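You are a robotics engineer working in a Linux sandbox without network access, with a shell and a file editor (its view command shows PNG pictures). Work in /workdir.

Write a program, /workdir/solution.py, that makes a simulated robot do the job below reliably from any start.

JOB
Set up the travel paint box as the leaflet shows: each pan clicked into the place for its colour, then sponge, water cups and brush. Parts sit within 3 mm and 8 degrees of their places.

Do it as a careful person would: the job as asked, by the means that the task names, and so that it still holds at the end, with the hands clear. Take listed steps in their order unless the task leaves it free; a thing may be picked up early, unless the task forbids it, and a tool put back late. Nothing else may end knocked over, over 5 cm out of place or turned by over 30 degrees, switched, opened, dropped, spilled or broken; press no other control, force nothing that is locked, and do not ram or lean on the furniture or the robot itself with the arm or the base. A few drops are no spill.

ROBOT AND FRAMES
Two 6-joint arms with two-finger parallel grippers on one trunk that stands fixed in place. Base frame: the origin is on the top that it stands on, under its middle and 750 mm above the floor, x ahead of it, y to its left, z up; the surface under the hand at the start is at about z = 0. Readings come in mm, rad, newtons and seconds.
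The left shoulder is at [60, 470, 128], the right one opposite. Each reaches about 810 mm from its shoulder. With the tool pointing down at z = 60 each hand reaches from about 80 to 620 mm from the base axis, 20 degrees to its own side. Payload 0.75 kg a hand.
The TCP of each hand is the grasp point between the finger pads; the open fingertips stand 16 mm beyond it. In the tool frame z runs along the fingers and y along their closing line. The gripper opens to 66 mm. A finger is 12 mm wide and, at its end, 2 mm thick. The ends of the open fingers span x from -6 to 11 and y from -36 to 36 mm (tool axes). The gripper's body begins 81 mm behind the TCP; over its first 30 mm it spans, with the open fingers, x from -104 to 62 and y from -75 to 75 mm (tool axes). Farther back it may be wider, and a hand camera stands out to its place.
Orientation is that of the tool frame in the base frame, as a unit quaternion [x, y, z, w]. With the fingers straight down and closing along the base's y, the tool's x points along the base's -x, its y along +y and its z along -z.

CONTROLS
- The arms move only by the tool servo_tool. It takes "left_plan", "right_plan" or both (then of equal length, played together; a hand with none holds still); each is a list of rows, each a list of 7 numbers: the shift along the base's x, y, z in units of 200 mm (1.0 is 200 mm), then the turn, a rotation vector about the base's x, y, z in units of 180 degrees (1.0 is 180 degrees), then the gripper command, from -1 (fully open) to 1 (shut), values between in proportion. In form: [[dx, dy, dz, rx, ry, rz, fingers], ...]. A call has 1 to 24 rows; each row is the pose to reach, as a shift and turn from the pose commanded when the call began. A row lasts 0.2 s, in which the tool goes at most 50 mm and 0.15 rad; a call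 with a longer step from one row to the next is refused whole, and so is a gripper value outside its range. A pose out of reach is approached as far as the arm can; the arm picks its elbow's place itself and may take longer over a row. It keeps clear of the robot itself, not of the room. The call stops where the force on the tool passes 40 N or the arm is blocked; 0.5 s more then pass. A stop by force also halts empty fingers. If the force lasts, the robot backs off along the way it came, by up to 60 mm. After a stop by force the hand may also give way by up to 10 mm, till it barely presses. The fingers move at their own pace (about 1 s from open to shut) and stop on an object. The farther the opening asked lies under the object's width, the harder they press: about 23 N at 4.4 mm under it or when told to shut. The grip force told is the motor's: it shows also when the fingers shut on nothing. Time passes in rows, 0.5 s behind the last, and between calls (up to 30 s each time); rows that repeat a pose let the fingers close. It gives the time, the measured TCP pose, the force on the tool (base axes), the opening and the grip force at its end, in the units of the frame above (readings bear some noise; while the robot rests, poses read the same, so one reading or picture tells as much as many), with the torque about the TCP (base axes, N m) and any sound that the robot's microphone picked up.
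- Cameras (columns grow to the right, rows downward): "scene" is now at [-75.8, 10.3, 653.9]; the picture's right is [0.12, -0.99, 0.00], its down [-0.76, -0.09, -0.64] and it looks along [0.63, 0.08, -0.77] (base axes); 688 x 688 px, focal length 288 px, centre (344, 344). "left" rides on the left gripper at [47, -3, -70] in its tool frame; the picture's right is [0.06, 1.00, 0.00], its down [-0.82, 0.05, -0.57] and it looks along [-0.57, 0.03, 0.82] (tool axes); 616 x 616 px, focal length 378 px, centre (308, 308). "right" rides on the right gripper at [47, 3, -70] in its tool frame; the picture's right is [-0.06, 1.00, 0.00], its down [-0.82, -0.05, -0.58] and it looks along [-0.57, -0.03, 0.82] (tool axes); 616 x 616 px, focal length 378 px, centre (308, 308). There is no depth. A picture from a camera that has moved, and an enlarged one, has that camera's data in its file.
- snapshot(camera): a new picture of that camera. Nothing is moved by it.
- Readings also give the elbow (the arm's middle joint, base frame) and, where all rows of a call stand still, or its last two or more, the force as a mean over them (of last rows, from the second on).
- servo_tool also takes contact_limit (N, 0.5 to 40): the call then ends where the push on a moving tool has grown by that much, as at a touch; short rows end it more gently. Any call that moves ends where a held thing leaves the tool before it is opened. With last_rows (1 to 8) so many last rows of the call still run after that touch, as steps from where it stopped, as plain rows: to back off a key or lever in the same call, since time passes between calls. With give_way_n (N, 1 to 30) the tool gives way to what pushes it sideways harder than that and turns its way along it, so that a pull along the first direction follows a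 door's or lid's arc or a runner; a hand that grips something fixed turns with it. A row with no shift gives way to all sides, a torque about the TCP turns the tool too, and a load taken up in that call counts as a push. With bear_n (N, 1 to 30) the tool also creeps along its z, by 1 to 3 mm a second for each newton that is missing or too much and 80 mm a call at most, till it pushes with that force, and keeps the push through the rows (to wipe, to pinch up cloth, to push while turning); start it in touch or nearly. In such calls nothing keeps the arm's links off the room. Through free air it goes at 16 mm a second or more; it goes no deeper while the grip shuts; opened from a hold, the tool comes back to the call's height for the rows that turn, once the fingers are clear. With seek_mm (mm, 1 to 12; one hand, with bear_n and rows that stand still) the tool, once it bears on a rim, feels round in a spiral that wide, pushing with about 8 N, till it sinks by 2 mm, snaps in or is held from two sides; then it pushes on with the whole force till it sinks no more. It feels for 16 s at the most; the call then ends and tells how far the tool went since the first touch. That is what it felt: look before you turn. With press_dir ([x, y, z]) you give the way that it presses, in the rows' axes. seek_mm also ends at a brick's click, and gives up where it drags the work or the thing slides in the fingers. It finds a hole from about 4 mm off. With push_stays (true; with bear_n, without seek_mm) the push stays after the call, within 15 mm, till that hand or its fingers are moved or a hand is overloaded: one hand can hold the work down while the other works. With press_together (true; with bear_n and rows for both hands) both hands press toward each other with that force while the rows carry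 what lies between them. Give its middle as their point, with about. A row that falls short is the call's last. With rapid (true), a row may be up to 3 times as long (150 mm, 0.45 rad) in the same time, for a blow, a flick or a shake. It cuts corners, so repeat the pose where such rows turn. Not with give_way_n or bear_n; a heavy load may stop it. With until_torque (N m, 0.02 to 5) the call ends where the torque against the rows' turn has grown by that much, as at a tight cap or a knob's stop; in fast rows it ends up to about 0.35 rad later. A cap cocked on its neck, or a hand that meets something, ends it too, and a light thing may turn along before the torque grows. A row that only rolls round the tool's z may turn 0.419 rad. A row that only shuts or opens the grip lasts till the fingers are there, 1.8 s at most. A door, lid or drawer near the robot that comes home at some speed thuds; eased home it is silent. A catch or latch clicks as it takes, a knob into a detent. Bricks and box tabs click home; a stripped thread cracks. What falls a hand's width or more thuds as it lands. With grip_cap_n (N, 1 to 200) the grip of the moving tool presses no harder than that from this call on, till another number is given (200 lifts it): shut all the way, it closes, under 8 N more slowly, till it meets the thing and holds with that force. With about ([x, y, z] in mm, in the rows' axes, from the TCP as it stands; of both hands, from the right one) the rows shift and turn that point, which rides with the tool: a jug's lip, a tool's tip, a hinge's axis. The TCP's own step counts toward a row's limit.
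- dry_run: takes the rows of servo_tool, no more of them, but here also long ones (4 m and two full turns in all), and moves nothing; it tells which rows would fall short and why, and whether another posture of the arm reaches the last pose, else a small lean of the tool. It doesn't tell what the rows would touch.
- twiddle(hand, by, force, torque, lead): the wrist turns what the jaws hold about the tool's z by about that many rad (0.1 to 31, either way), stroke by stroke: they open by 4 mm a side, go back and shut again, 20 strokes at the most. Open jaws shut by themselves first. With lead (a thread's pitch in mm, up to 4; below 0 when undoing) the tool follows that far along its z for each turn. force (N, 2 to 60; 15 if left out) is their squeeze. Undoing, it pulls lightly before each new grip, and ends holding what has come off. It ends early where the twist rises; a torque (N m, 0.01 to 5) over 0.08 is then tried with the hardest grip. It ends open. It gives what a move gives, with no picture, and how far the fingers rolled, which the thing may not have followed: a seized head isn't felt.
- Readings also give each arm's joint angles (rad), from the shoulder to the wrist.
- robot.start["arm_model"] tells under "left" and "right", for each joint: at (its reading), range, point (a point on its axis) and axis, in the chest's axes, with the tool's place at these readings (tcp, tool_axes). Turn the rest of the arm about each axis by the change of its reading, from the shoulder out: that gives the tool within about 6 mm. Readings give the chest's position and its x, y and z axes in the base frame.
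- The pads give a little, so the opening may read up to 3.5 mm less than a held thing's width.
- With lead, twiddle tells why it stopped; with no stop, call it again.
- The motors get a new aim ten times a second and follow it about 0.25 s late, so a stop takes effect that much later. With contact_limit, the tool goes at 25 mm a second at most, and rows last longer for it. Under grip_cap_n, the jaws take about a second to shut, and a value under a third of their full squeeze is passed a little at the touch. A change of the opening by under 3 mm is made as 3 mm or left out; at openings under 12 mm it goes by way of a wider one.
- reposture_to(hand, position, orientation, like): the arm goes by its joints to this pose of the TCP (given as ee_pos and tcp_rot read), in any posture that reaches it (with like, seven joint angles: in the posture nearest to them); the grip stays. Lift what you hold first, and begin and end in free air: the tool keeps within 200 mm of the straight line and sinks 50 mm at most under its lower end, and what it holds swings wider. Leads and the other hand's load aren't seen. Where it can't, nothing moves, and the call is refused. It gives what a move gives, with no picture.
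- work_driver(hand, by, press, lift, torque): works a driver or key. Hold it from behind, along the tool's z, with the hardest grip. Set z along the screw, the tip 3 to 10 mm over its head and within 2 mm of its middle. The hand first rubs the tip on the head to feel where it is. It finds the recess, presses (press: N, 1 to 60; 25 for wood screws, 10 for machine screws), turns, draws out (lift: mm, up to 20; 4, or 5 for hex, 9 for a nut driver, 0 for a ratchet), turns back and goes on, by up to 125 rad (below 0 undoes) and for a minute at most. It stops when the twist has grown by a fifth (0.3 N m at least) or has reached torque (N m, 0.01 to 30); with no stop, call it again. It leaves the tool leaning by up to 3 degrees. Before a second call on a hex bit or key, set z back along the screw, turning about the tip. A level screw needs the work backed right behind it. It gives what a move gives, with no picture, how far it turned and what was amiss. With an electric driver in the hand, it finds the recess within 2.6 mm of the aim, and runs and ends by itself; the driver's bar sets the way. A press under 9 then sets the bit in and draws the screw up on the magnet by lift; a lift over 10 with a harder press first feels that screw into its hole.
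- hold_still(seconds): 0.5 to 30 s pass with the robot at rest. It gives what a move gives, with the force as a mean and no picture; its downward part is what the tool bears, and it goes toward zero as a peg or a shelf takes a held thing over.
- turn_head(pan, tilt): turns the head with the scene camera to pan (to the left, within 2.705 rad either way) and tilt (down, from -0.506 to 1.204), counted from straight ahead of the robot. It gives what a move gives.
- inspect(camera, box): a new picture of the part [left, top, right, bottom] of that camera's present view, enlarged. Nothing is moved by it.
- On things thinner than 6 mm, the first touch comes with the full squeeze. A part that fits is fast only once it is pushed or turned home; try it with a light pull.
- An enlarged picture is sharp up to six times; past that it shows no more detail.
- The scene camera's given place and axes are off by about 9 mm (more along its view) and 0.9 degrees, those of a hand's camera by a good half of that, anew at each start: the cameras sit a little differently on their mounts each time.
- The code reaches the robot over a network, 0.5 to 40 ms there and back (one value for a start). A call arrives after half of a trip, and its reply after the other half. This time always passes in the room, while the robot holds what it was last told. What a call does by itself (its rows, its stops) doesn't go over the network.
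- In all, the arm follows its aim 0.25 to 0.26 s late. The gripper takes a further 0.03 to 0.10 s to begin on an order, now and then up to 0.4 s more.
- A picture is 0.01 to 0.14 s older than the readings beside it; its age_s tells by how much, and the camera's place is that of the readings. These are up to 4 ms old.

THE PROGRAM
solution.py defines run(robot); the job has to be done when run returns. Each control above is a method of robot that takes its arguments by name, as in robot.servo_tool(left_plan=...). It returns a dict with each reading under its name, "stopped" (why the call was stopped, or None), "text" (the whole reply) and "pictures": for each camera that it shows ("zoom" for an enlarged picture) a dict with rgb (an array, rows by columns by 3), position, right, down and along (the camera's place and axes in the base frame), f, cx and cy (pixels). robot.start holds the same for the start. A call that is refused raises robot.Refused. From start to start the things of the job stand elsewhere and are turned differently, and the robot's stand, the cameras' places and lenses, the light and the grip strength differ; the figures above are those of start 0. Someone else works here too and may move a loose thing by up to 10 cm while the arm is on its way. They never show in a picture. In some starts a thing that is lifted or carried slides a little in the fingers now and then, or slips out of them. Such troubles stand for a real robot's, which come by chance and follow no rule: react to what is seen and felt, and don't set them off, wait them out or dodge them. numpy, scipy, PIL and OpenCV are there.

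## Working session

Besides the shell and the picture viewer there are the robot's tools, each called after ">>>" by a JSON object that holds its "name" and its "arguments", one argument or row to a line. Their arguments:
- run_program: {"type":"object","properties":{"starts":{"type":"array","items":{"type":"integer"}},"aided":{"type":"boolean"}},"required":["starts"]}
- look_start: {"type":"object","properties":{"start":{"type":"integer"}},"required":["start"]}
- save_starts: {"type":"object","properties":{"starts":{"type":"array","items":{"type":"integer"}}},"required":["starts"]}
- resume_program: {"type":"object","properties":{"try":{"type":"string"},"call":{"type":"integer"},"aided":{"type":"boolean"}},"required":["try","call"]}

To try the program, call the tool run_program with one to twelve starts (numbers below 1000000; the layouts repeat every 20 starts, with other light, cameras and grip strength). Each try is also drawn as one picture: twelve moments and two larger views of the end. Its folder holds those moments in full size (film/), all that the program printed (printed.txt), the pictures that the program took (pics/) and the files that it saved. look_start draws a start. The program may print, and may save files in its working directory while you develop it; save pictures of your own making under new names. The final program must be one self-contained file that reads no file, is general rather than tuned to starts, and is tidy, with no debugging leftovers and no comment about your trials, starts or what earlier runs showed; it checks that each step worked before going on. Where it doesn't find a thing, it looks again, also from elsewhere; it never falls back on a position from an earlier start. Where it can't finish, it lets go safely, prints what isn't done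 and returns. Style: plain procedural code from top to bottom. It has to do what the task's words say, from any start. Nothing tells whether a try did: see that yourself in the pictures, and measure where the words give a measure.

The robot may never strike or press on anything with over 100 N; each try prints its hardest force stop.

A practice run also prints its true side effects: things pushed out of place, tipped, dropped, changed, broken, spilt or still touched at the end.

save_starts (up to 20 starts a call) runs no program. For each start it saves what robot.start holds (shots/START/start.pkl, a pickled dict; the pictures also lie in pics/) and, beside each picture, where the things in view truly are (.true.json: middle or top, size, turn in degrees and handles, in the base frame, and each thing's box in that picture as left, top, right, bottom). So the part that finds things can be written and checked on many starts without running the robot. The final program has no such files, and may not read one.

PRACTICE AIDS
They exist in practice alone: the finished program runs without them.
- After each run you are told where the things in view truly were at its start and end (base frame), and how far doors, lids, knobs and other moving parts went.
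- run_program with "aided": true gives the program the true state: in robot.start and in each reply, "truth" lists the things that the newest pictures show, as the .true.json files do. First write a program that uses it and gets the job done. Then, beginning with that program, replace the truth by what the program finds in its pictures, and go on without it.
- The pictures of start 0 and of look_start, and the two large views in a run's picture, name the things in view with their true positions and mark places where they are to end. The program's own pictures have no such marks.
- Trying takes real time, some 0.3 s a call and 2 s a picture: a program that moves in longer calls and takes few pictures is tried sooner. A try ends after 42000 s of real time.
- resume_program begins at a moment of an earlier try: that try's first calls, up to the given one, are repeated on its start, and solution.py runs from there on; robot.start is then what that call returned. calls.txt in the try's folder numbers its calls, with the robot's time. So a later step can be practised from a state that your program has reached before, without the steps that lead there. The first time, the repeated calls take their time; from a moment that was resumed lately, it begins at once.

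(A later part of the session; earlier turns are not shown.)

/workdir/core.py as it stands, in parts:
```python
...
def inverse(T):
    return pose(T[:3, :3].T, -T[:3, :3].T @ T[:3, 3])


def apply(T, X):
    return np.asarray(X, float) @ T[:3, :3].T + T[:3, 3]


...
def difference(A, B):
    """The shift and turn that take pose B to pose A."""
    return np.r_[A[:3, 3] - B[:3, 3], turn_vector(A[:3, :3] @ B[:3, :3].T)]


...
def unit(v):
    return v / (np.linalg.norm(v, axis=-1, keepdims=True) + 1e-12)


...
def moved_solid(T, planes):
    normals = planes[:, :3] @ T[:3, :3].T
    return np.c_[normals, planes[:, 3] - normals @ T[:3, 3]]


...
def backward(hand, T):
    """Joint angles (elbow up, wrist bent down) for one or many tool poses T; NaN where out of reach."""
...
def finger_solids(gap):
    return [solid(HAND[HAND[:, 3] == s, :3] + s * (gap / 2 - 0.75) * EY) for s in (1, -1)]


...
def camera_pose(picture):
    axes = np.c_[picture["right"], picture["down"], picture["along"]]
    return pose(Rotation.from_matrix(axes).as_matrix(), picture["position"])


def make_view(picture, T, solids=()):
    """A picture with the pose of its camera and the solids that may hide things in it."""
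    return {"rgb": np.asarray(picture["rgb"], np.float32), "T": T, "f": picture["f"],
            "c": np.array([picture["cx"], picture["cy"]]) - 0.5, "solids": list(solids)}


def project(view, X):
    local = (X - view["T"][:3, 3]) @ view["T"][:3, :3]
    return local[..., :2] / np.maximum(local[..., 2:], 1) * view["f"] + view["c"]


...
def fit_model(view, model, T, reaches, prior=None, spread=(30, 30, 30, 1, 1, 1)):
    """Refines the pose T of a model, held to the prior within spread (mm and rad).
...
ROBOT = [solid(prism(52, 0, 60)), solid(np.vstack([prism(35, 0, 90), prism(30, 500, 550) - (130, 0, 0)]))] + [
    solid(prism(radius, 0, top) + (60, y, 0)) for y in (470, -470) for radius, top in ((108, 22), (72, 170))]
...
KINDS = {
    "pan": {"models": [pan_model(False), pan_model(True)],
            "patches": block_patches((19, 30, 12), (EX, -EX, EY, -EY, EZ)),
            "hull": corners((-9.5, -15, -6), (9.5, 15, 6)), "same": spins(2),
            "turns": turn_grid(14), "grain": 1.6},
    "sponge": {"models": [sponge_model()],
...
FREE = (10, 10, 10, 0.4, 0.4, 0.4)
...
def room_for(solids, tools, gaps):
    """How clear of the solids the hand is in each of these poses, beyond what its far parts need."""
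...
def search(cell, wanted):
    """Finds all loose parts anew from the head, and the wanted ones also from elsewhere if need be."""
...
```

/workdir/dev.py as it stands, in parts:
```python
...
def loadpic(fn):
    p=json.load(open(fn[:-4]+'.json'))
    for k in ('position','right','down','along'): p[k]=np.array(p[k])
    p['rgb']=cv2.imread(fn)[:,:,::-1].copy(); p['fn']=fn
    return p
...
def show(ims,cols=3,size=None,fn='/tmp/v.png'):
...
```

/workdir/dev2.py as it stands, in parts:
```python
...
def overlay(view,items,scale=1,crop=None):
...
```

```bash
cd /workdir && export OMP_NUM_THREADS=1 && cat > t_dry.py <<'E'
import pickle,re,numpy as np
from core import *
np.set_printoptions(linewidth=200,suppress=True,precision=2)
O=pickle.load(open('runs/016_start25/dry.pkl','rb'))
rows=[]
for base,Ts,text in O:
    m=re.search(r'\(row (\d+): ([^;]*)',text)
    k=int(m.group(1))-3 if m else None; why=m.group(2) if m else text[:30]
    C=np.array([60,470,0.]) if base else np.zeros(3)
    room=room_for(ROBOT[:1]+ROBOT[1:],Ts,66)
    kk=np.argmax(room<0) if (room<0).any() else 20
    T=Ts[0]; way=unit((T[:3,3]-C)*(1,1,0))
    cam=np.degrees(np.arctan2(np.cross(way,T[:3,0])[2],way@T[:3,0]))
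    rows.append((base,why,k,kk,T[2,3],cam,np.degrees(np.arcsin(T[2,0])),way@T[:3,2],room[k] if k is not None and 0<=k<20 else np.nan))
import collections
print(collections.Counter((r[0],r[1]) for r in rows))
for b in (True,False):
    R=[r for r in rows if r[0]==b and 'body' in r[1] and r[2]>=0]
    print('room at refusal',np.percentile([r[8] for r in R],[0,10,50,90,100]))
    for r in sorted(R,key=lambda r:(round(r[6]/10),r[5]))[::3 if b else 2]: print('  r_fail',270-10*r[2],'mine',270-10*r[3],'z %d camdir %.0f tilt %.0f out %.2f room %.0f'%r[4:])
E
python t_dry.py
```

```text
Counter({(True, "the arm would meet the robot's body"): 223, (False, "the arm would meet the robot's body"): 60, (False, 'every row is in reach'): 22, (True, 'joint 6 at its end (1 is at the shoulder)'): 17, (False, 'joint 6 at its end (1 is at the shoulder)'): 17})
room at refusal [-60.17 -31.25  -2.52  14.18  28.84]
  r_fail 190 mine 210 z 60 camdir -155 tilt -40 out 0.59 room -26
  r_fail 200 mine 160 z 20 camdir -109 tilt -40 out 0.21 room 14
  r_fail 150 mine 130 z 60 camdir -65 tilt -40 out -0.27 room 11
  r_fail 150 mine 140 z 60 camdir 74 tilt -40 out -0.17 room 1
  r_fail 200 mine 160 z 20 camdir 111 tilt -40 out 0.23 room 14
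  r_fail 200 mine 190 z 20 camdir 127 tilt -40 out 0.39 room 5
  r_fail 190 mine 220 z 60 camdir 153 tilt -40 out 0.57 room -29
  r_fail 200 mine 180 z 20 camdir -180 tilt -20 out 0.34 room 14
  r_fail 170 mine 190 z 35 camdir -149 tilt -20 out 0.29 room -30
  r_fail 190 mine 190 z 20 camdir -134 tilt -20 out 0.24 room -10
  r_fail 150 mine 150 z 60 camdir -103 tilt -20 out 0.08 room -4
  r_fail 150 mine 170 z 35 camdir -50 tilt -20 out -0.22 room -28
  r_fail 170 mine 150 z 35 camdir 77 tilt -20 out -0.07 room 13
  r_fail 170 mine 150 z 35 camdir 83 tilt -20 out -0.04 room 18
  r_fail 150 mine 190 z 60 camdir 150 tilt -20 out 0.30 room -33
  r_fail 140 mine 170 z 60 camdir 165 tilt -20 out 0.33 room -37
  r_fail 130 mine 150 z 20 camdir -175 tilt 0 out 0.00 room -22
  r_fail 140 mine 150 z 20 camdir -164 tilt 0 out 0.00 room -16
  r_fail 140 mine 150 z 20 camdir -154 tilt 0 out 0.00 room -16
  r_fail 160 mine 170 z 35 camdir -143 tilt 0 out 0.00 room -9
  r_fail 170 mine 170 z 35 camdir -127 tilt 0 out 0.00 room -5
  r_fail 170 mine 170 z 20 camdir -122 tilt 0 out 0.00 room -5
  r_fail 150 mine 160 z 60 camdir -114 tilt 0 out 0.00 room -15
  r_fail 160 mine 150 z 60 camdir -106 tilt 0 out 0.00 room 1
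  r_fail 160 mine 150 z 20 camdir -97 tilt 0 out 0.00 room 8
  r_fail 160 mine 150 z 35 camdir -94 tilt 0 out 0.00 room 8
  r_fail 160 mine 150 z 60 camdir -88 tilt 0 out 0.00 room 9
  r_fail 170 mine 150 z 35 camdir -79 tilt 0 out 0.00 room 14
  r_fail 170 mine 150 z 35 camdir -77 tilt 0 out 0.00 room 15
  r_fail 150 mine 160 z 60 camdir -67 tilt 0 out 0.00 room -14
  r_fail 160 mine 180 z 60 camdir -57 tilt 0 out 0.00 room -15
  r_fail 160 mine 190 z 60 camdir -52 tilt 0 out 0.00 room -25
  r_fail 160 mine 200 z 35 camdir -43 tilt 0 out 0.00 room -39
  r_fail 150 mine 200 z 20 camdir -34 tilt 0 out 0.00 room -54
  r_fail 140 mine 200 z 35 camdir -34 tilt 0 out 0.00 room -60
  r_fail 160 mine 200 z 35 camdir 35 tilt 0 out 0.00 room -45
  r_fail 160 mine 180 z 60 camdir 57 tilt 0 out 0.00 room -14
  r_fail 160 mine 160 z 60 camdir 68 tilt 0 out 0.00 room -1
  r_fail 170 mine 150 z 20 camdir 80 tilt 0 out 0.00 room 13
  r_fail 170 mine 150 z 35 camdir 89 tilt 0 out 0.00 room 19
  r_fail 150 mine 150 z 60 camdir 100 tilt 0 out 0.00 room -3
  r_fail 170 mine 150 z 35 camdir 105 tilt 0 out 0.00 room 11
  r_fail 170 mine 160 z 20 camdir 111 tilt 0 out 0.00 room 6
  r_fail 170 mine 170 z 20 camdir 123 tilt 0 out 0.00 room -4
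  r_fail 160 mine 170 z 20 camdir 126 tilt 0 out 0.00 room -15
  r_fail 160 mine 160 z 35 camdir 147 tilt 0 out 0.00 room -5
  r_fail 130 mine 150 z 60 camdir 152 tilt 0 out 0.00 room -24
  r_fail 130 mine 150 z 60 camdir 165 tilt 0 out 0.00 room -27
  r_fail 120 mine 150 z 60 camdir 171 tilt 0 out 0.00 room -34
  r_fail 120 mine 120 z 20 camdir -175 tilt 20 out -0.34 room -2
  r_fail 130 mine 130 z 20 camdir -157 tilt 20 out -0.32 room -1
  r_fail 150 mine 140 z 35 camdir -131 tilt 20 out -0.22 room 1
  r_fail 140 mine 150 z 60 camdir -112 tilt 20 out -0.13 room -17
  r_fail 170 mine 150 z 60 camdir -76 tilt 20 out 0.09 room 14
  r_fail 170 mine 200 z 60 camdir -50 tilt 20 out 0.22 room -19
  r_fail 240 mine 220 z 20 camdir 18 tilt 20 out 0.33 room 13
  r_fail 180 mine 190 z 35 camdir 50 tilt 20 out 0.22 room -11
  r_fail 160 mine 150 z 60 camdir 93 tilt 20 out -0.02 room 9
  r_fail 150 mine 150 z 60 camdir 109 tilt 20 out -0.11 room -6
  r_fail 160 mine 150 z 20 camdir 112 tilt 20 out -0.13 room 1
  r_fail 140 mine 150 z 60 camdir 124 tilt 20 out -0.19 room -14
  r_fail 120 mine 120 z 35 camdir 173 tilt 20 out -0.34 room -2
  r_fail 120 mine 90 z 35 camdir -161 tilt 40 out -0.61 room 0
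  r_fail 150 mine 110 z 60 camdir -129 tilt 40 out -0.41 room 25
  r_fail 160 mine 150 z 60 camdir -92 tilt 40 out -0.02 room 10
  r_fail 170 mine 150 z 60 camdir -79 tilt 40 out 0.12 room 14
  r_fail 200 mine 160 z 35 camdir -65 tilt 40 out 0.27 room 5
  r_fail 200 mine 230 z 60 camdir -41 tilt 40 out 0.49 room -21
  r_fail 170 mine 160 z 60 camdir 70 tilt 40 out 0.22 room 8
  r_fail 180 mine 150 z 35 camdir 81 tilt 40 out 0.10 room 22
  r_fail 150 mine 120 z 35 camdir 121 tilt 40 out -0.34 room 7
  r_fail 130 mine 130 z 20 camdir 146 tilt 40 out -0.53 room -7
  r_fail 140 mine 90 z 60 camdir 151 tilt 40 out -0.57 room 25
  r_fail 120 mine 90 z 35 camdir 166 tilt 40 out -0.63 room 2
  r_fail 110 mine 80 z 35 camdir 178 tilt 40 out -0.64 room 0
room at refusal [-44.58 -34.7  -24.55 -12.17  -0.74]
  r_fail 120 mine 180 z 60 camdir -170 tilt -40 out 0.64 room -45
  r_fail 80 mine 100 z 60 camdir -74 tilt -40 out -0.18 room -16
  r_fail 90 mine 90 z 35 camdir 70 tilt -40 out -0.22 room -9
  r_fail 80 mine 100 z 60 camdir 96 tilt -40 out 0.07 room -16
  r_fail 130 mine 170 z 20 camdir 130 tilt -40 out 0.42 room -24
  r_fail 150 mine 220 z 35 camdir 176 tilt -40 out 0.64 room -32
  r_fail 110 mine 130 z 35 camdir -172 tilt -20 out 0.34 room -27
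  r_fail 90 mine 100 z 35 camdir 78 tilt -20 out -0.07 room -14
  r_fail 100 mine 110 z 20 camdir 100 tilt -20 out 0.06 room -13
  r_fail 100 mine 120 z 35 camdir 112 tilt -20 out 0.13 room -17
  r_fail 90 mine 140 z 60 camdir 132 tilt -20 out 0.23 room -31
  r_fail 90 mine 150 z 20 camdir 150 tilt -20 out 0.30 room -38
  r_fail 110 mine 140 z 35 camdir 164 tilt -20 out 0.33 room -30
  r_fail 80 mine 120 z 60 camdir -125 tilt 0 out 0.00 room -36
  r_fail 90 mine 100 z 35 camdir -100 tilt 0 out 0.00 room -16
  r_fail 120 mine 140 z 35 camdir -19 tilt 0 out 0.00 room -25
  r_fail 100 mine 130 z 60 camdir 6 tilt 0 out 0.00 room -28
  r_fail 90 mine 160 z 20 camdir 43 tilt 0 out 0.00 room -31
  r_fail 90 mine 110 z 35 camdir 76 tilt 0 out 0.00 room -20
  r_fail 100 mine 110 z 20 camdir 86 tilt 0 out 0.00 room -13
  r_fail 90 mine 120 z 35 camdir 118 tilt 0 out 0.00 room -23
  r_fail 80 mine 120 z 35 camdir 138 tilt 0 out 0.00 room -33
  r_fail 80 mine 110 z 20 camdir 148 tilt 0 out 0.00 room -28
  r_fail 100 mine 110 z 20 camdir -94 tilt 20 out -0.02 room -10
  r_fail 140 mine 180 z 35 camdir 20 tilt 20 out 0.32 room -30
  r_fail 100 mine 110 z 20 camdir 92 tilt 20 out -0.01 room -10
  r_fail 90 mine 110 z 20 camdir 115 tilt 20 out -0.15 room -22
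  r_fail 90 mine 90 z 35 camdir -121 tilt 40 out -0.33 room -1
  r_fail 110 mine 170 z 60 camdir 48 tilt 40 out 0.43 room -30
  r_fail 90 mine 110 z 60 camdir 69 tilt 40 out 0.23 room -16
```

```bash
cd /workdir && export OMP_NUM_THREADS=1 && cat > t_dry2.py <<'E'
import pickle,re,numpy as np
from core import *
from scipy.optimize import least_squares
np.set_printoptions(linewidth=200,suppress=True,precision=1)
O=pickle.load(open('runs/016_start25/dry.pkl','rb'))
B=[]
for base,Ts,text in O:
    m=re.search(r'\(row (\d+): ([^;]*); short by ([\d.]+)',text)
    if not(base and m and 'body' in m.group(2)): continue
    k=int(m.group(1))-3
    if k<1: continue
    T=Ts[k].copy(); T[:3,3]+=unit(Ts[k-1][:3,3]-T[:3,3])*5; B.append(T)
B=np.array(B); print(len(B))
def dist(p,B):
    # hand boxes against the shoulder's axis (segment 0..H)
    H=p[0]; P=np.array([(60,470,z) for z in np.linspace(0,H,12)])
    L=np.einsum('nji,nkj->nki',B[:,:3,:3],P[None]-B[:,None,:3,3])
    def box(lo,hi): return np.linalg.norm(np.maximum(np.maximum(np.array(lo)-L,L-np.array(hi)),0),axis=2).min(1)
    return np.array([box((-p[2],-75,-p[4]),(p[3],75,-p[5]))-p[1], box((-p[6],-p[7],-p[8]),(p[9],p[7],-p[10]))-p[1]])
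best=None
rng=np.random.default_rng(0)
for i in range(12):
    p0=np.array([130,85,30,30,115,81,60,20,220,30,100.])*(1+.2*rng.standard_normal(11)*(i>0))
    r=least_squares(lambda p:dist(p,B).min(0),p0,loss='soft_l1',f_scale=3)
    if best is None or r.cost<best.cost: best=r
print(best.x,np.percentile(best.fun,[0,5,25,50,75,95,100]),np.bincount(dist(best.x,B).argmin(0)))
for T,f in zip(B,best.fun):
    if abs(f)>10:
        way=unit((T[:3,3]-(60,470,0))*(1,1,0))
        print('r %.0f z %d cam %.0f tilt %.0f az %.0f res %.0f'%(np.linalg.norm(T[:2,3]-(60,470)),T[2,3],np.degrees(np.arctan2(np.cross(way,T[:3,0])[2],way@T[:3,0])),np.degrees(np.arcsin(T[2,0])),np.degrees(np.arctan2(way[1],way[0])),f),backward('left',T))
E
python t_dry2.py; python - <<'E'
import json,glob,numpy as np
R=[]
for s in range(20):
    t=json.load(open(glob.glob(f'/workdir/shots/{s}/pics/*scene.true.json')[0]))
    t=t if isinstance(t,list) else t.get('things',t)
    for x in t:
        c=x.get('centre') or x.get('middle')
        if c is None: continue
        r=np.hypot(c[0]-60,c[1]-470)
        if r<215: R.append((round(r),s,x['name'],c,x.get('yaw'),x.get('tilt')))
for r in sorted(R): print(r)
E
```

```text
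223
[ 29.   98.2  34.1  38.2 115.4  17.7 125.4  36.4 227.2  75.7  91.5] [-19.1 -11.6  -4.7   0.1   4.   16.4  33.6] [200  23]
r 155 z 60 cam -67 tilt 0 az -61 res -11 [ 1.1 -0.5  2.7 -0.   1.   2. ]
r 205 z 35 cam -112 tilt -40 az -10 res 19 [ 0.8 -0.1  2.6 -0.8  1.   2.4]
r 135 z 60 cam 140 tilt 40 az -63 res 12 [ 1.5 -0.1  2.4 -0.2  1.4 -0.2]
r 165 z 35 cam -123 tilt 0 az -85 res -13 [ 1.5 -0.4  2.7 -0.   0.9  1. ]
r 205 z 35 cam -66 tilt 40 az -32 res 19 [-0.1 -0.1  2.7  0.8  1.   0.7]
r 165 z 35 cam 112 tilt 0 az -3 res -13 [ 0.1 -0.4  2.7 -0.   0.9 -1.2]
r 165 z 35 cam -60 tilt 0 az 6 res -12 [-0.1 -0.4  2.7 -0.   0.9  2.1]
r 155 z 20 cam -125 tilt 20 az -15 res -17 [-0.  -0.2  2.6  0.3  1.   0.5]
r 165 z 35 cam 109 tilt 0 az -75 res -12 [ 1.3 -0.4  2.7 -0.   0.9 -1.2]
r 195 z 20 cam -61 tilt 20 az 3 res 10 [-0.4 -0.3  2.7  0.5  0.7  1.3]
r 165 z 35 cam 110 tilt 0 az -82 res -13 [ 1.4 -0.4  2.7 -0.   0.9 -1.2]
r 155 z 60 cam -125 tilt 0 az -10 res -11 [ 0.2 -0.5  2.7 -0.   1.   1. ]
r 155 z 60 cam -114 tilt 0 az -68 res -12 [ 1.2 -0.5  2.7 -0.   1.   1.1]
r 125 z 35 cam 166 tilt 40 az -66 res 14 [ 1.3  0.   2.5 -0.1  1.4 -0.1]
r 165 z 20 cam 112 tilt 20 az -2 res -11 [ 0.4 -0.2  2.6 -0.3  1.  -0.7]
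r 205 z 20 cam -109 tilt -40 az -11 res 20 [ 0.8 -0.   2.6 -0.8  1.   2.5]
r 145 z 35 cam 151 tilt 40 az -23 res 20 [ 0.6  0.1  2.4 -0.2  1.4 -0.2]
r 205 z 20 cam -180 tilt -20 az -42 res 16 [ 0.7 -0.4  2.8 -0.   0.4  0. ]
r 185 z 20 cam -86 tilt 40 az -43 res 11 [0.1 0.  2.6 0.7 1.1 0.5]
r 165 z 20 cam 126 tilt 0 az -76 res -15 [ 1.3 -0.4  2.7 -0.   0.8 -0.9]
r 205 z 20 cam 155 tilt -40 az -60 res -19 [ 0.5 -0.4  3.   1.4  0.6 -2.2]
r 165 z 20 cam -119 tilt 0 az -77 res -17 [ 1.3 -0.4  2.7 -0.   0.8  1.1]
r 145 z 60 cam 50 tilt -40 az -1 res 11 [-0.4 -0.1  2.4  0.3  1.4 -2.8]
r 145 z 60 cam 151 tilt 40 az -5 res 31 [ 0.3 -0.   2.4 -0.2  1.5 -0.2]
r 195 z 20 cam 77 tilt 40 az -30 res 17 [ 1.2 -0.   2.6 -0.8  1.  -0.6]
r 155 z 60 cam -129 tilt 40 az -24 res 17 [ 0.  -0.   2.4  0.3  1.4  0.3]
r 205 z 35 cam 124 tilt -40 az -40 res 11 [ 0.  -0.2  2.7  0.9  0.9 -2.4]
r 195 z 20 cam -57 tilt 20 az -19 res 10 [-0.  -0.3  2.7  0.5  0.7  1.4]
r 205 z 35 cam -65 tilt 40 az 4 res 18 [-0.7 -0.1  2.7  0.8  1.   0.7]
r 155 z 60 cam -103 tilt -20 az -66 res -15 [ 1.6 -0.5  2.7 -0.4  1.1  2. ]
r 185 z 20 cam -93 tilt -20 az -36 res 12 [ 1.  -0.2  2.6 -0.4  0.9  2.2]
r 125 z 20 cam -170 tilt 40 az -57 res 11 [0.9 0.1 2.5 0.1 1.3 0. ]
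r 205 z 35 cam 119 tilt -40 az -21 res 14 [-0.3 -0.2  2.7  0.9  1.  -2.4]
r 125 z 35 cam 171 tilt 40 az -27 res 16 [ 0.5  0.   2.5 -0.   1.4 -0. ]
r 165 z 20 cam 126 tilt 0 az -58 res -15 [ 1.  -0.4  2.7 -0.   0.8 -0.9]
r 135 z 60 cam 164 tilt 40 az 2 res 34 [ 0.1 -0.   2.4 -0.1  1.5 -0.1]
r 115 z 20 cam -173 tilt 20 az -85 res -11 [ 1.4 -0.2  2.7  0.   1.1  0.1]
r 125 z 35 cam -161 tilt 40 az -76 res 11 [1.2 0.  2.5 0.1 1.3 0.1]
r 195 z 35 cam 75 tilt 40 az -21 res 16 [ 1.  -0.1  2.6 -0.7  1.1 -0.7]
r 205 z 20 cam 111 tilt -40 az -1 res 19 [-0.6 -0.   2.7  0.8  1.  -2.5]
r 125 z 60 cam 169 tilt 40 az -82 res 27 [ 1.5 -0.   2.4 -0.1  1.5 -0.1]
r 165 z 35 cam 60 tilt 0 az -7 res -12 [ 0.1 -0.4  2.7 -0.   0.9 -2.1]
(146, 11, 'pink full pan', [170.0, 374.0, 10.0], 32.0, 90)
(148, 1, 'pink full pan', [166.0, 367.0, 10.0], -33.0, 90)
(148, 5, 'brown full pan', [181.0, 385.0, 6.0], -179.0, 0)
(151, 0, 'red full pan', [197.0, 406.0, 15.0], -22.0, 39)
(161, 3, 'grey full pan', [208.0, 406.0, 16.0], 23.0, 40)
(176, 2, 'red full pan', [203.0, 368.0, 19.0], -18.0, 0)
(176, 19, 'brown full pan', [177.0, 338.0, 10.0], -176.0, 90)
(184, 18, 'yellow full pan', [222.0, 383.0, 19.0], 28.0, 0)
(186, 4, 'brown full pan', [206.0, 355.0, 19.0], 103.0, 0)
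(189, 19, 'firm sponge block', [243.0, 423.0, 8.0], 145.0, 90)
(195, 7, 'yellow full pan', [246.0, 413.0, 6.0], 92.0, 0)
(197, 8, 'pink full pan', [181.0, 315.0, 6.0], 148.0, 0)
(204, 14, 'firm sponge block', [174.0, 301.0, 8.0], 156.0, 90)
(207, 9, 'red full pan', [173.0, 297.0, 10.0], 175.0, 90)
(210, 17, 'brown full pan', [214.0, 327.0, 19.0], -178.0, 0)
(213, 12, 'firm sponge block', [206.0, 315.0, 19.0], 165.0, 14)
```

```bash
cd /workdir && T=runs/015_start25/trace.txt; n=$(grep -n "plan back cup" $T | head -1 | cut -d: -f1); sed -n "$n,$((n+105))p" $T | cut -c1-150; grep "INSTALL" $T | tail -32 | tr '\n' ';' | cut -c1-1500
```

```text
 plan back cup  cpu 0 call 620 t=1181
        travel left True [-0.1  0.5 18.5 -0.1 -0.3  0. ]
        travel right True [-0.6 -0.1 -1.7 -0.  -0.1  0.3]
    look pic 143 back cup moved [  -1.7   -0.8    0.4   -0.3   -0.  -107.2] at [398.9 -55.1  27.6] tilt 0 share 0.88 len 221 col 0.19
        gap 47 -> 47.0 0.0
        move True [-1.1 -0.8 -1.8 -0.2 -0.1  0.2] F [1.1 0.3 1.7] z 46
        gap 0 -> 33.0 8.6
        move True [ 0.3 -0.7 -1.  -0.2  0.2  0. ] F [-0.2 -0.5 -3.1] z 71
  PICK back cup right w34 o47 tilt 10>10 final cost 0.9 gap 33.0
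        travel right True [-3.5  1.2 -1.8  0.1  0.   0.5]
    held pic 144 [-2.6  0.  -3.3 -0.1 -0.3  0. ] share 0.86 len 175 gap 33.0
      box [-1.5 -1.   0.7 -0.4 -1.2 -0.2] share 0.64 len 587
        move True [-1.4  0.2 -1.8 -0.2  0.2  0.2] F [0.6 0.6 1.1] z 56
    held pic 145 [-2.6  0.  -3.3 -0.1 -0.4  0. ] share 0.85 len 173 gap 32.8
      box [ 0.9 -0.3  0.2 -0.9 -0.  -0.4] share 0.56 len 487
        move True [1.5 0.8 1.2 0.3 0.1 0.2] F [-0.1  0.2  8.8] z 44
        gap 47 -> 46.8 0.0
        move True [ 1.7  1.  -0.9 -0.2  0.3 -0.4] F [-0.6  0.5 -2.6] z 76
      box [ 0.2  0.7  1.1 -0.5 -1.3  0.5] share 0.58 len 678
      seated? back cup [ True] [ 0.9 -0.2  0.  -0.1  1.4 -0. ] share 0.87 len 219 col 0.26
    look pic 146 back cup SEATED
== INSTALL back cup True cpu 1 real 980
 plan front cup  cpu 0 call 635 t=1209
        travel right True [ 1.9 -0.4 -1.2  0.  -0.2 -0.3]
    look pic 147 front cup moved [-2.   0.8  0.3  0.  -0.2 -5.9] at [ 346.4 -191.2   27.3] tilt 0 share 0.88 len 218 col 0.11
        gap 47 -> 46.8 0.1
        move True [ 0.   0.2 -0.6 -0.2  0.1  0.2] F [0.4 0.4 1.2] z 45
        gap 0 -> 33.2 9.1
        move True [ 1.2  0.8 -0.2  0.2 -0.1  0.2] F [ 0.  -0.4 -2.4] z 70
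  PICK front cup right w34 o47 tilt 0>0 final cost 0.3 gap 33.2
        travel right True [ 0.1  0.7 -1.9 -0.2  0.1  0.1]
    held pic 148 [ 0.   0.  -2.7 -0.3  0.  -0. ] share 0.88 len 218 gap 33.2
      box [ 0.2  0.7 -0.3  0.1 -1.2  0. ] share 0.73 len 431
        move True [-0.3  0.5 -1.3 -0.2 -0.1  0.1] F [-0.8  1.5  2.2] z 53
    held pic 149 [ 0.   0.  -2.8 -0.3  0.  -0. ] share 0.73 len 431 gap 33.2
      box [-0.9  0.3  1.8  0.5 -0.   0.5] share 0.64 len 395
        move True [ 0.9  0.1  1.6  0.3 -0.1  0.1] F [-0.5 -0.5  8.3] z 44
        gap 47 -> 47.2 0.0
        move True [ 1.2  0.4  0.2 -0.2  0.2 -0.2] F [ 0.1  0.2 -2.8] z 76
      box [ 1.2 -0.4  1.   0.1 -0.1 -0.5] share 0.67 len 579
      seated? front cup False [ 0.2 -0.8  2.3 -1.8  1.2  0. ] share 0.83 len 218 col 0.15
    look pic 150 front cup moved [-1.  -1.7  4.6 -1.9  1.3 -1.1] at [262.   -4.   34.5] tilt 2 share 0.82 len 218 col 0.17
 plan front cup  cpu 0 call 649 t=1230
        travel right True [ 1.9  0.6 -1.5  0.1  0.2 -0.3]
      box [-0.3  0.5  1.2 -0.4  0.2  0.2] share 0.61 len 586
      seated? front cup [ True] [-0.5 -0.6  1.7  1.1  3.3 -0.1] share 0.82 len 219 col 0.12
    look pic 151 front cup SEATED
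        gap 47 -> 47.2 0.0
        move True [-0.8  0.7 -0.8 -0.4 -0.1  0.4] F [1.7 0.2 1. ] z 49
        gap 0 -> 32.5 8.7
        move True [ 1.6  0.7  0.8  0.   0.2 -0.4] F [ 0.3  2.3 -2.4] z 74
  PICK front cup right w34 o47 tilt 0>0 final cost 0.5 gap 32.5
        travel right True [-0.6  0.8 -1.8 -0.2 -0.2  0.4]
    held pic 152 [-0.1  0.1 -2.9 -0.8 -0.2  0. ] share 0.77 len 187 gap 32.5
      box [ 0.1 -0.1 -0.5  0.1 -1.1 -0.2] share 0.72 len 434
        move True [ 0.2  0.6 -1.3 -0.4 -0.1  0.3] F [ 0.1 -0.2  2. ] z 53
    held pic 153 [-0.1  0.1 -2.9 -0.8 -0.1  0. ] share 0.83 len 187 gap 32.5
      box [-1.2  0.6  1.3  0.5 -0.4  0.6] share 0.64 len 386
        move True [1.7 0.6 2.9 0.3 0.  0.1] F [-0.6 -0.4 10.8] z 43
        gap 47 -> 46.5 0.0
        move True [ 1.3  1.2 -0.2 -0.1  0.1 -0.2] F [-0.4  0.6 -2.5] z 76
      box [ 1.6 -0.2  1.5  0.2 -0.1 -0.3] share 0.62 len 610
      seated? front cup [ True] [-0.1 -0.4  2.2 -1.3  2.1  0. ] share 0.83 len 218 col 0.15
    look pic 154 front cup SEATED
== INSTALL front cup True cpu 2 real 1022
 plan brush  cpu 0 call 663 t=1252
        travel right True [-0.1  0.  -1.8  0.3 -0.  -0.1]
    look pic 155 brush moved [-1.8 -0.3 -0.8  0.2 -0.   0. ] at [ 460.7 -125.4   27.2] tilt 90 share 0.66 len 262 col 0.22
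        gap 21.5 -> 22.5 0.1
        move True [ 0.6 -0.4 -2.1  0.   0.1 -0.1] F [0.1 0.2 2. ] z 41
        gap 0 -> 7.8 24.6
        move True [ 1.3  0.5 -1.6 -0.2 -0.  -0.1] F [ 1.  -0.6 -2. ] z 66
  PICK brush right w8 o21 tilt 5>16 final cost 3.8 gap 7.8
        travel right True [-1.2  0.1 -1.5 -0.2  0.1  0. ]
    held pic 156 [ 2.1  0.2 -6.   0.   0.4  0.1] share 0.67 len 162 gap 7.5
      box [ 0.1  0.1  0.7 -0.1 -0.7 -0. ] share 0.68 len 518
  SPOT_FOR None
        move True [ 1.4 -1.4 -3.4 -0.6  0.1 -0.2] F [-0.7 -1.6  1.7] z 47
    held pic 157 [-1.4  0.  -3.3  0.   0.4  0.1] share 0.67 len 158 gap 7.5
      box [-0.3  0.5  0.8 -0.1 -1.  -0.4] share 0.59 len 452
        move True [ 0.1  0.8  2.1  0.1 -0.2  0. ] F [-1.1 -0.2  8.5] z 38
      !! call 675 t=1273 stopped None heard pop
        gap 21.5 -> 18.5 0.1
        move True [ 0.2  0.9 -0.9  0.   0.1  0.3] F [ 0.8  0.5 -2.6] z 72
      box [-0.7 -2.   1.4  0.  -0.2 -0.4] share 0.70 len 598
      seated? brush [ True] [-0.5  1.6  0.8 -0.2  0.  -0.1] share 0.70 len 254 col 0.28
    look pic 158 brush SEATED
== INSTALL brush True cpu 1 real 1046
        travel right True [ 0.8 -1.5  0.8 -0.1  0.3  0.2]
      seated? purple [ True] [ 0.2  0.3 -1.   2.2  2.6 -0.4] share 0.73 len 188 col 0.13
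      seated? red [ True] [-0.  -0.1 -0.4 -0.9  1.2  0.5] share 0.71 len 189 col 0.12
      seated? yellow [ True] [-0.6 -0.2  0.5 -0.4  0.6 -0. ] share 0.80 len 190 col 0.07
      seated? pink False [-3.2  0.7 -0.8  2.6  5.8  0.4] share 0.27 len 163 col 0.31
      seated? orange [ True] [-0.3 -0.2 -0.2 -1.3  1.9  0.8] share 0.78 len 187 col 0.13
      seated? white [ True] [ 0.4  0.2 -0.8  0.3  1.5  0.4] share 0.88 len 157 col 0.03
      seated? black [ True] [-0.4  0.  -0.1  1.4  1.6  0.5] share 0.79 len 209 col 0.09
      seated? back cup [ True] [-0.5  0.2  1.2  0.4 -0.3  0. ] share 0.72 len 216 col 0.10
      seated? front cup [ True] [ 0.   0.   1.2  0.2 -1.   0. ] share 0.76 len 217 col 0.08
      seated? brush False [-0.9  1.3  1.1  5.1  0.   3.2] share 0.63 len 308 col 0.07
identify pic 167 missing ['pink', 'brush'] cpu 23
  clutter 10 [('brown', [179.0, 388.0, 6.0], 0), ('teal', [262.0, 129.0, 24.0], 2), ('grey', [174.0, 209.0, 13.0], 25), ('green', [280.0, -97.0, 19.0]
        travel left True [-1.1 -1.9 14.8  0.2 -0.1 -0.3]
identify pic 168 missing ['pink'] cpu 2
        travel left True [-0.9  0.2 17.4 -0.  -0.1 -0.4]
identify pic 169 missing ['pink'] cpu 0
        travel left True [ 1.4 -0.  16.   0.1  0.1 -0.1]
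== INSTALL red True cpu 1 real 194;== INSTALL yellow True cpu 40 real 300;== INSTALL pink True cpu 1 real 331;== INSTALL orange True cpu 2 real 375;== INSTALL white True cpu 3 real 449;== INSTALL black True cpu 2 real 496;== INSTALL brown False cpu 53 real 621;== INSTALL teal False cpu 5 real 752;== INSTALL grey False cpu 6 real 806;== INSTALL green False cpu 7 real 859;== INSTALL blue False cpu 8 real 911;== INSTALL sponge False cpu 4 real 957;== INSTALL back cup True cpu 1 real 980;== INSTALL front cup True cpu 2 real 1022;== INSTALL brush True cpu 1 real 1046;== INSTALL pink False cpu 27 real 1140;== INSTALL brown False cpu 63 real 1290;== INSTALL teal False cpu 5 real 1432;== INSTALL grey False cpu 72 real 1593;== INSTALL green False cpu 14 real 1686;== INSTALL blue False cpu 7 real 1743;== INSTALL sponge False cpu 4 real 1802;== INSTALL brush True cpu 0 real 1808;== INSTALL red False cpu 101 real 2022;== INSTALL pink False cpu 38 real 2113;== INSTALL brown False cpu 70 real 2259;== INSTALL teal False cpu 6 real 2391;== INSTALL grey False cpu 72 real 2559;== INSTALL green False cpu 7 real 2623;== INSTALL blue False cpu 9 real 2687;== INSTALL sponge False cpu 4 real 2751;== INSTALL brush True cpu 0 real 2758;
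```

```bash
cd /workdir && export OMP_NUM_THREADS=1 && cat > dev3.py <<'E'
from dev2 import *
np.set_printoptions(linewidth=200,suppress=True,precision=2)
_c={}
def runlog(d):
    if d not in _c:
        L=pickle.load(open(d+'/log.pkl','rb')); fs=sorted(glob.glob(d+'/pics/*.png'),key=lambda f:(int(os.path.basename(f).split('_')[0]),f))
        fs=[f for f in fs[3:]]; P=[l for l in L if l['control']=='picture']
        _c[d]=(L,P,fs)
    return _c[d]
def pic(d,n):
    L,P,fs=runlog(d); l=[l for l in P if l['n']==n][0]
    if len(fs)!=len(P): print('count mismatch',len(fs),len(P))
    p=loadpic(fs[n-3]); v=make_view(p,l['T'] if l['T'] is not None else camera_pose(p)); v['white']=l['white']
    if l['tool'] is not None: v['solids']=[moved_solid(l['tool'],s) for s in finger_solids(l['gap'])]
    cell=dict(box=l['boxpose'],things=l['things'],clutter=[])
    return v,cell,l
def thing(cell,name): return [t for t in cell['things'] if t['name']==name][0]
def D(A,B): return difference(A,B)*[1,1,1,57.3,57.3,57.3]
if __name__=='__main__':
    import sys
    d=glob.glob('runs/'+sys.argv[1]+'*')[0]
    show([np.uint8(pic(d,int(n))[0]['rgb']) for n in sys.argv[2:]],3,None if len(sys.argv)<6 else 500)
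E
python dev3.py 015 44 47 56
```

```text
(no output)
```

View /tmp/v.png

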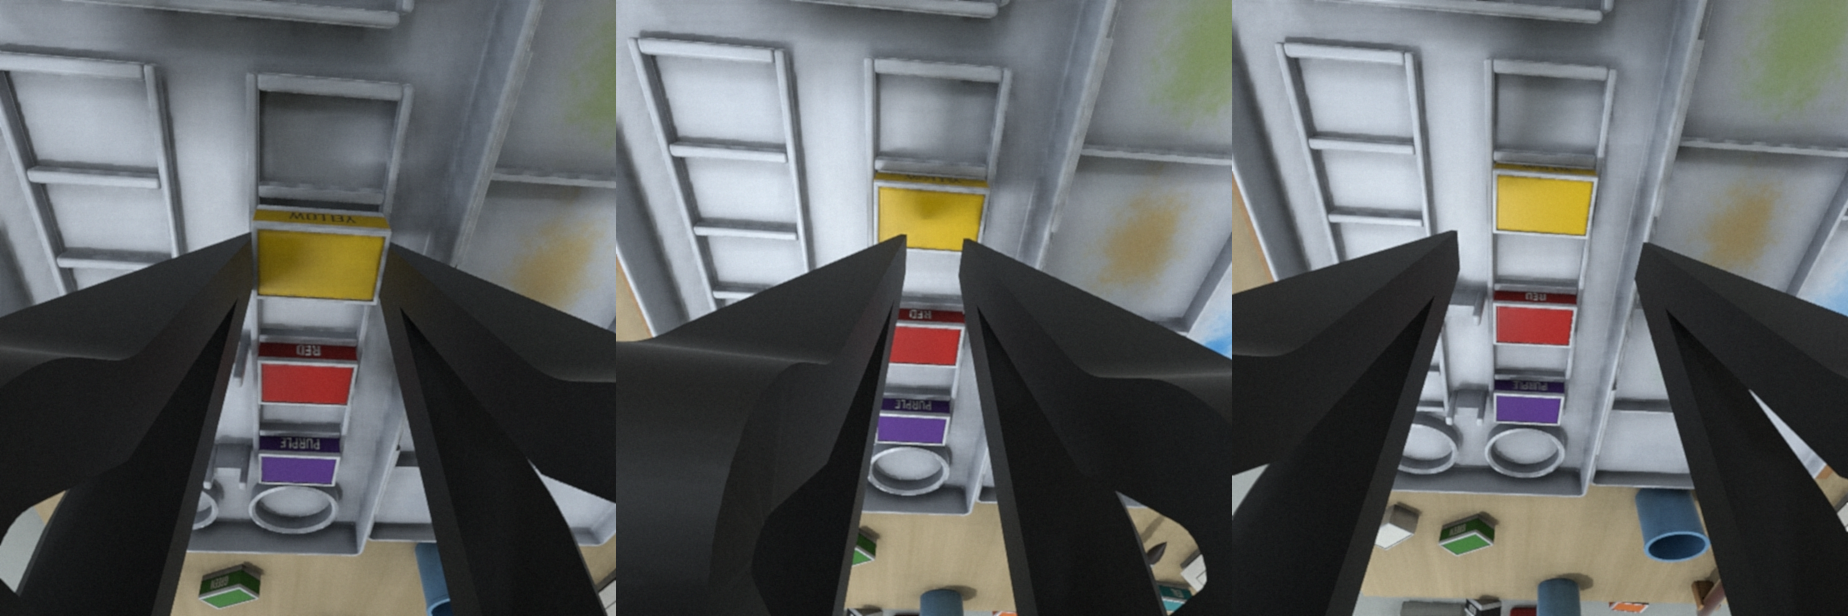

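```bash
cd /workdir && export OMP_NUM_THREADS=1 && python dev3.py 015 155 156 157 158 147 149
```

```text
(no output)
```

View /tmp/v.png

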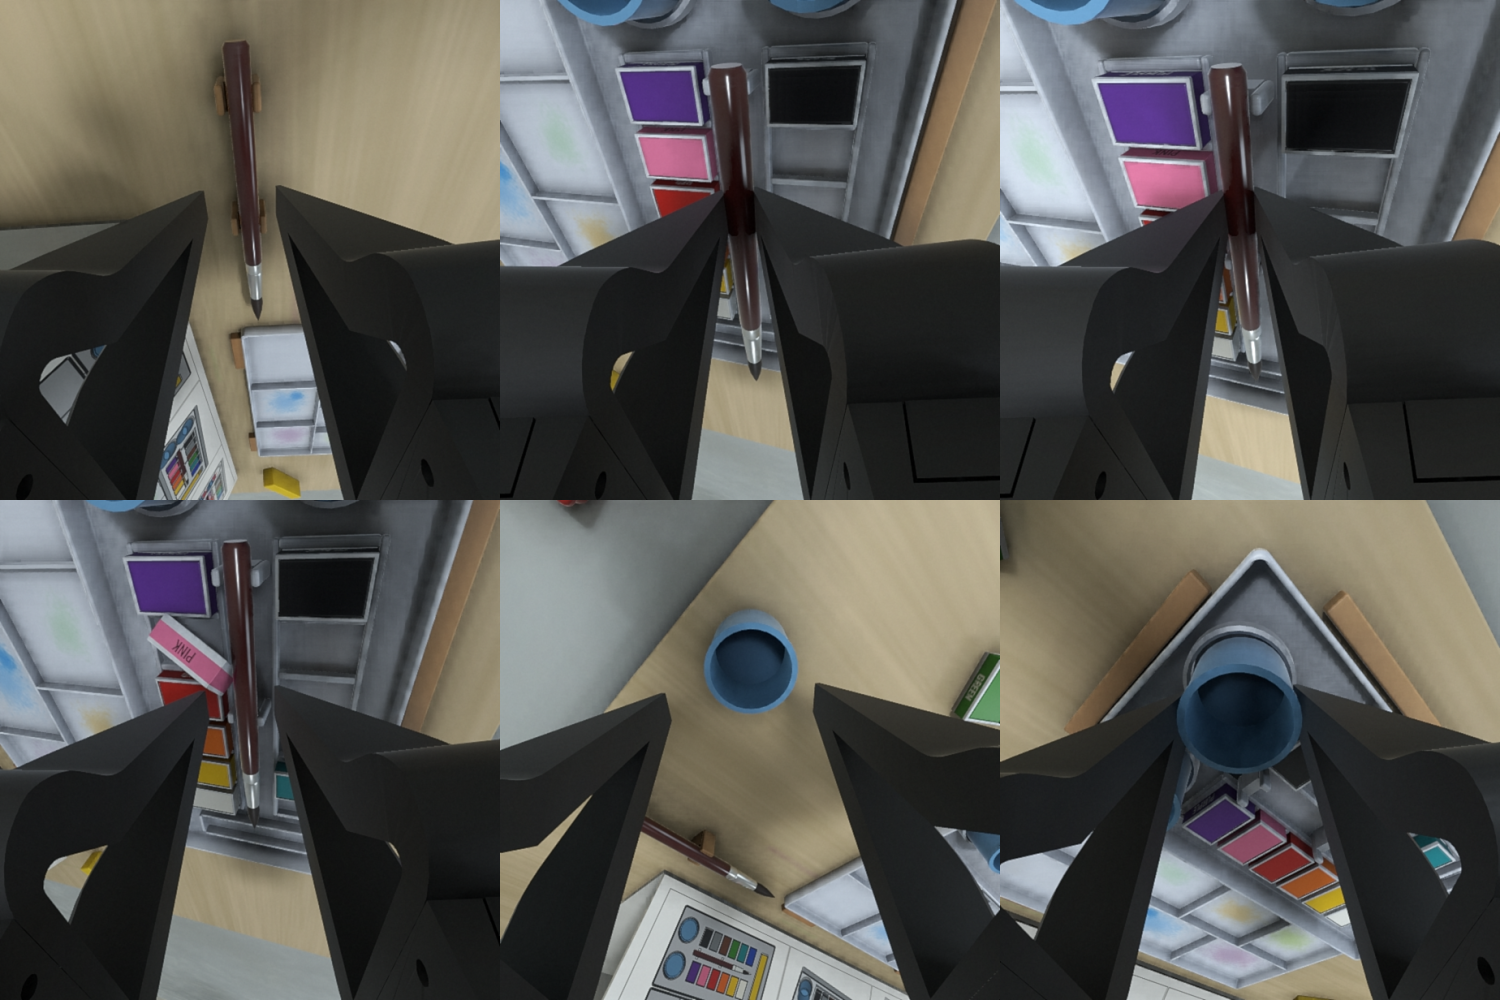

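```bash
cd /workdir && export OMP_NUM_THREADS=1 && cat > t_ov.py <<'E'
from dev3 import *
d='runs/015_start25'; ims=[]
for n,name in ((155,'brush'),(157,'brush'),(147,'front cup'),(149,'front cup')):
    v,cell,l=pic(d,n); th=thing(cell,name); M=KINDS[th['kind']]['models'][0]
    T0=th['T']
    if n in(157,149): T0=l['tool']@inverse(pic(d,n-1)[2]['tool'])@T0
    T,q,L=fit_model(v,M,T0,(4,3,2,1,.6,.5),spread=FREE); print(n,T[:3,3],(inverse(l['tool'])@T)[:3,3],q,L,T[:3,2])
    im=overlay(v,[(M,T,(0,255,0))],3)
    u=project(v,apply(T,KINDS[th['kind']]['hull']))*3; lo=np.maximum(u.min(0)-40,0).astype(int); hi=(u.max(0)+40).astype(int)
    ims.append(im[lo[1]:hi[1],lo[0]:hi[0]])
H=max(i.shape[0] for i in ims)
cv2.imwrite('/tmp/v.png',np.hstack([np.pad(i,((0,H-len(i)),(0,5),(0,0))) for i in ims])[:,:,::-1])
E
python t_ov.py
```

```text
155 [ 460.63 -125.32   26.97] [-24.55   1.8   50.49] 0.6663064671503461 259.33283919652877 [ 0.01  1.   -0.  ]
157 [290.63  96.42  33.68] [-29.21   0.07  12.81] 0.6465668452896646 157.69683232020975 [ 0.01  1.   -0.02]
147 [ 346.35 -191.22   27.33] [ 5.84  3.76 51.45] 0.884459107359527 217.63567130952364 [ 0. -0.  1.]
149 [261.56  -1.87  36.6 ] [ 4.03  0.04 15.27] 0.8480077003338535 191.09803548375106 [-0.02  0.    1.  ]
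```

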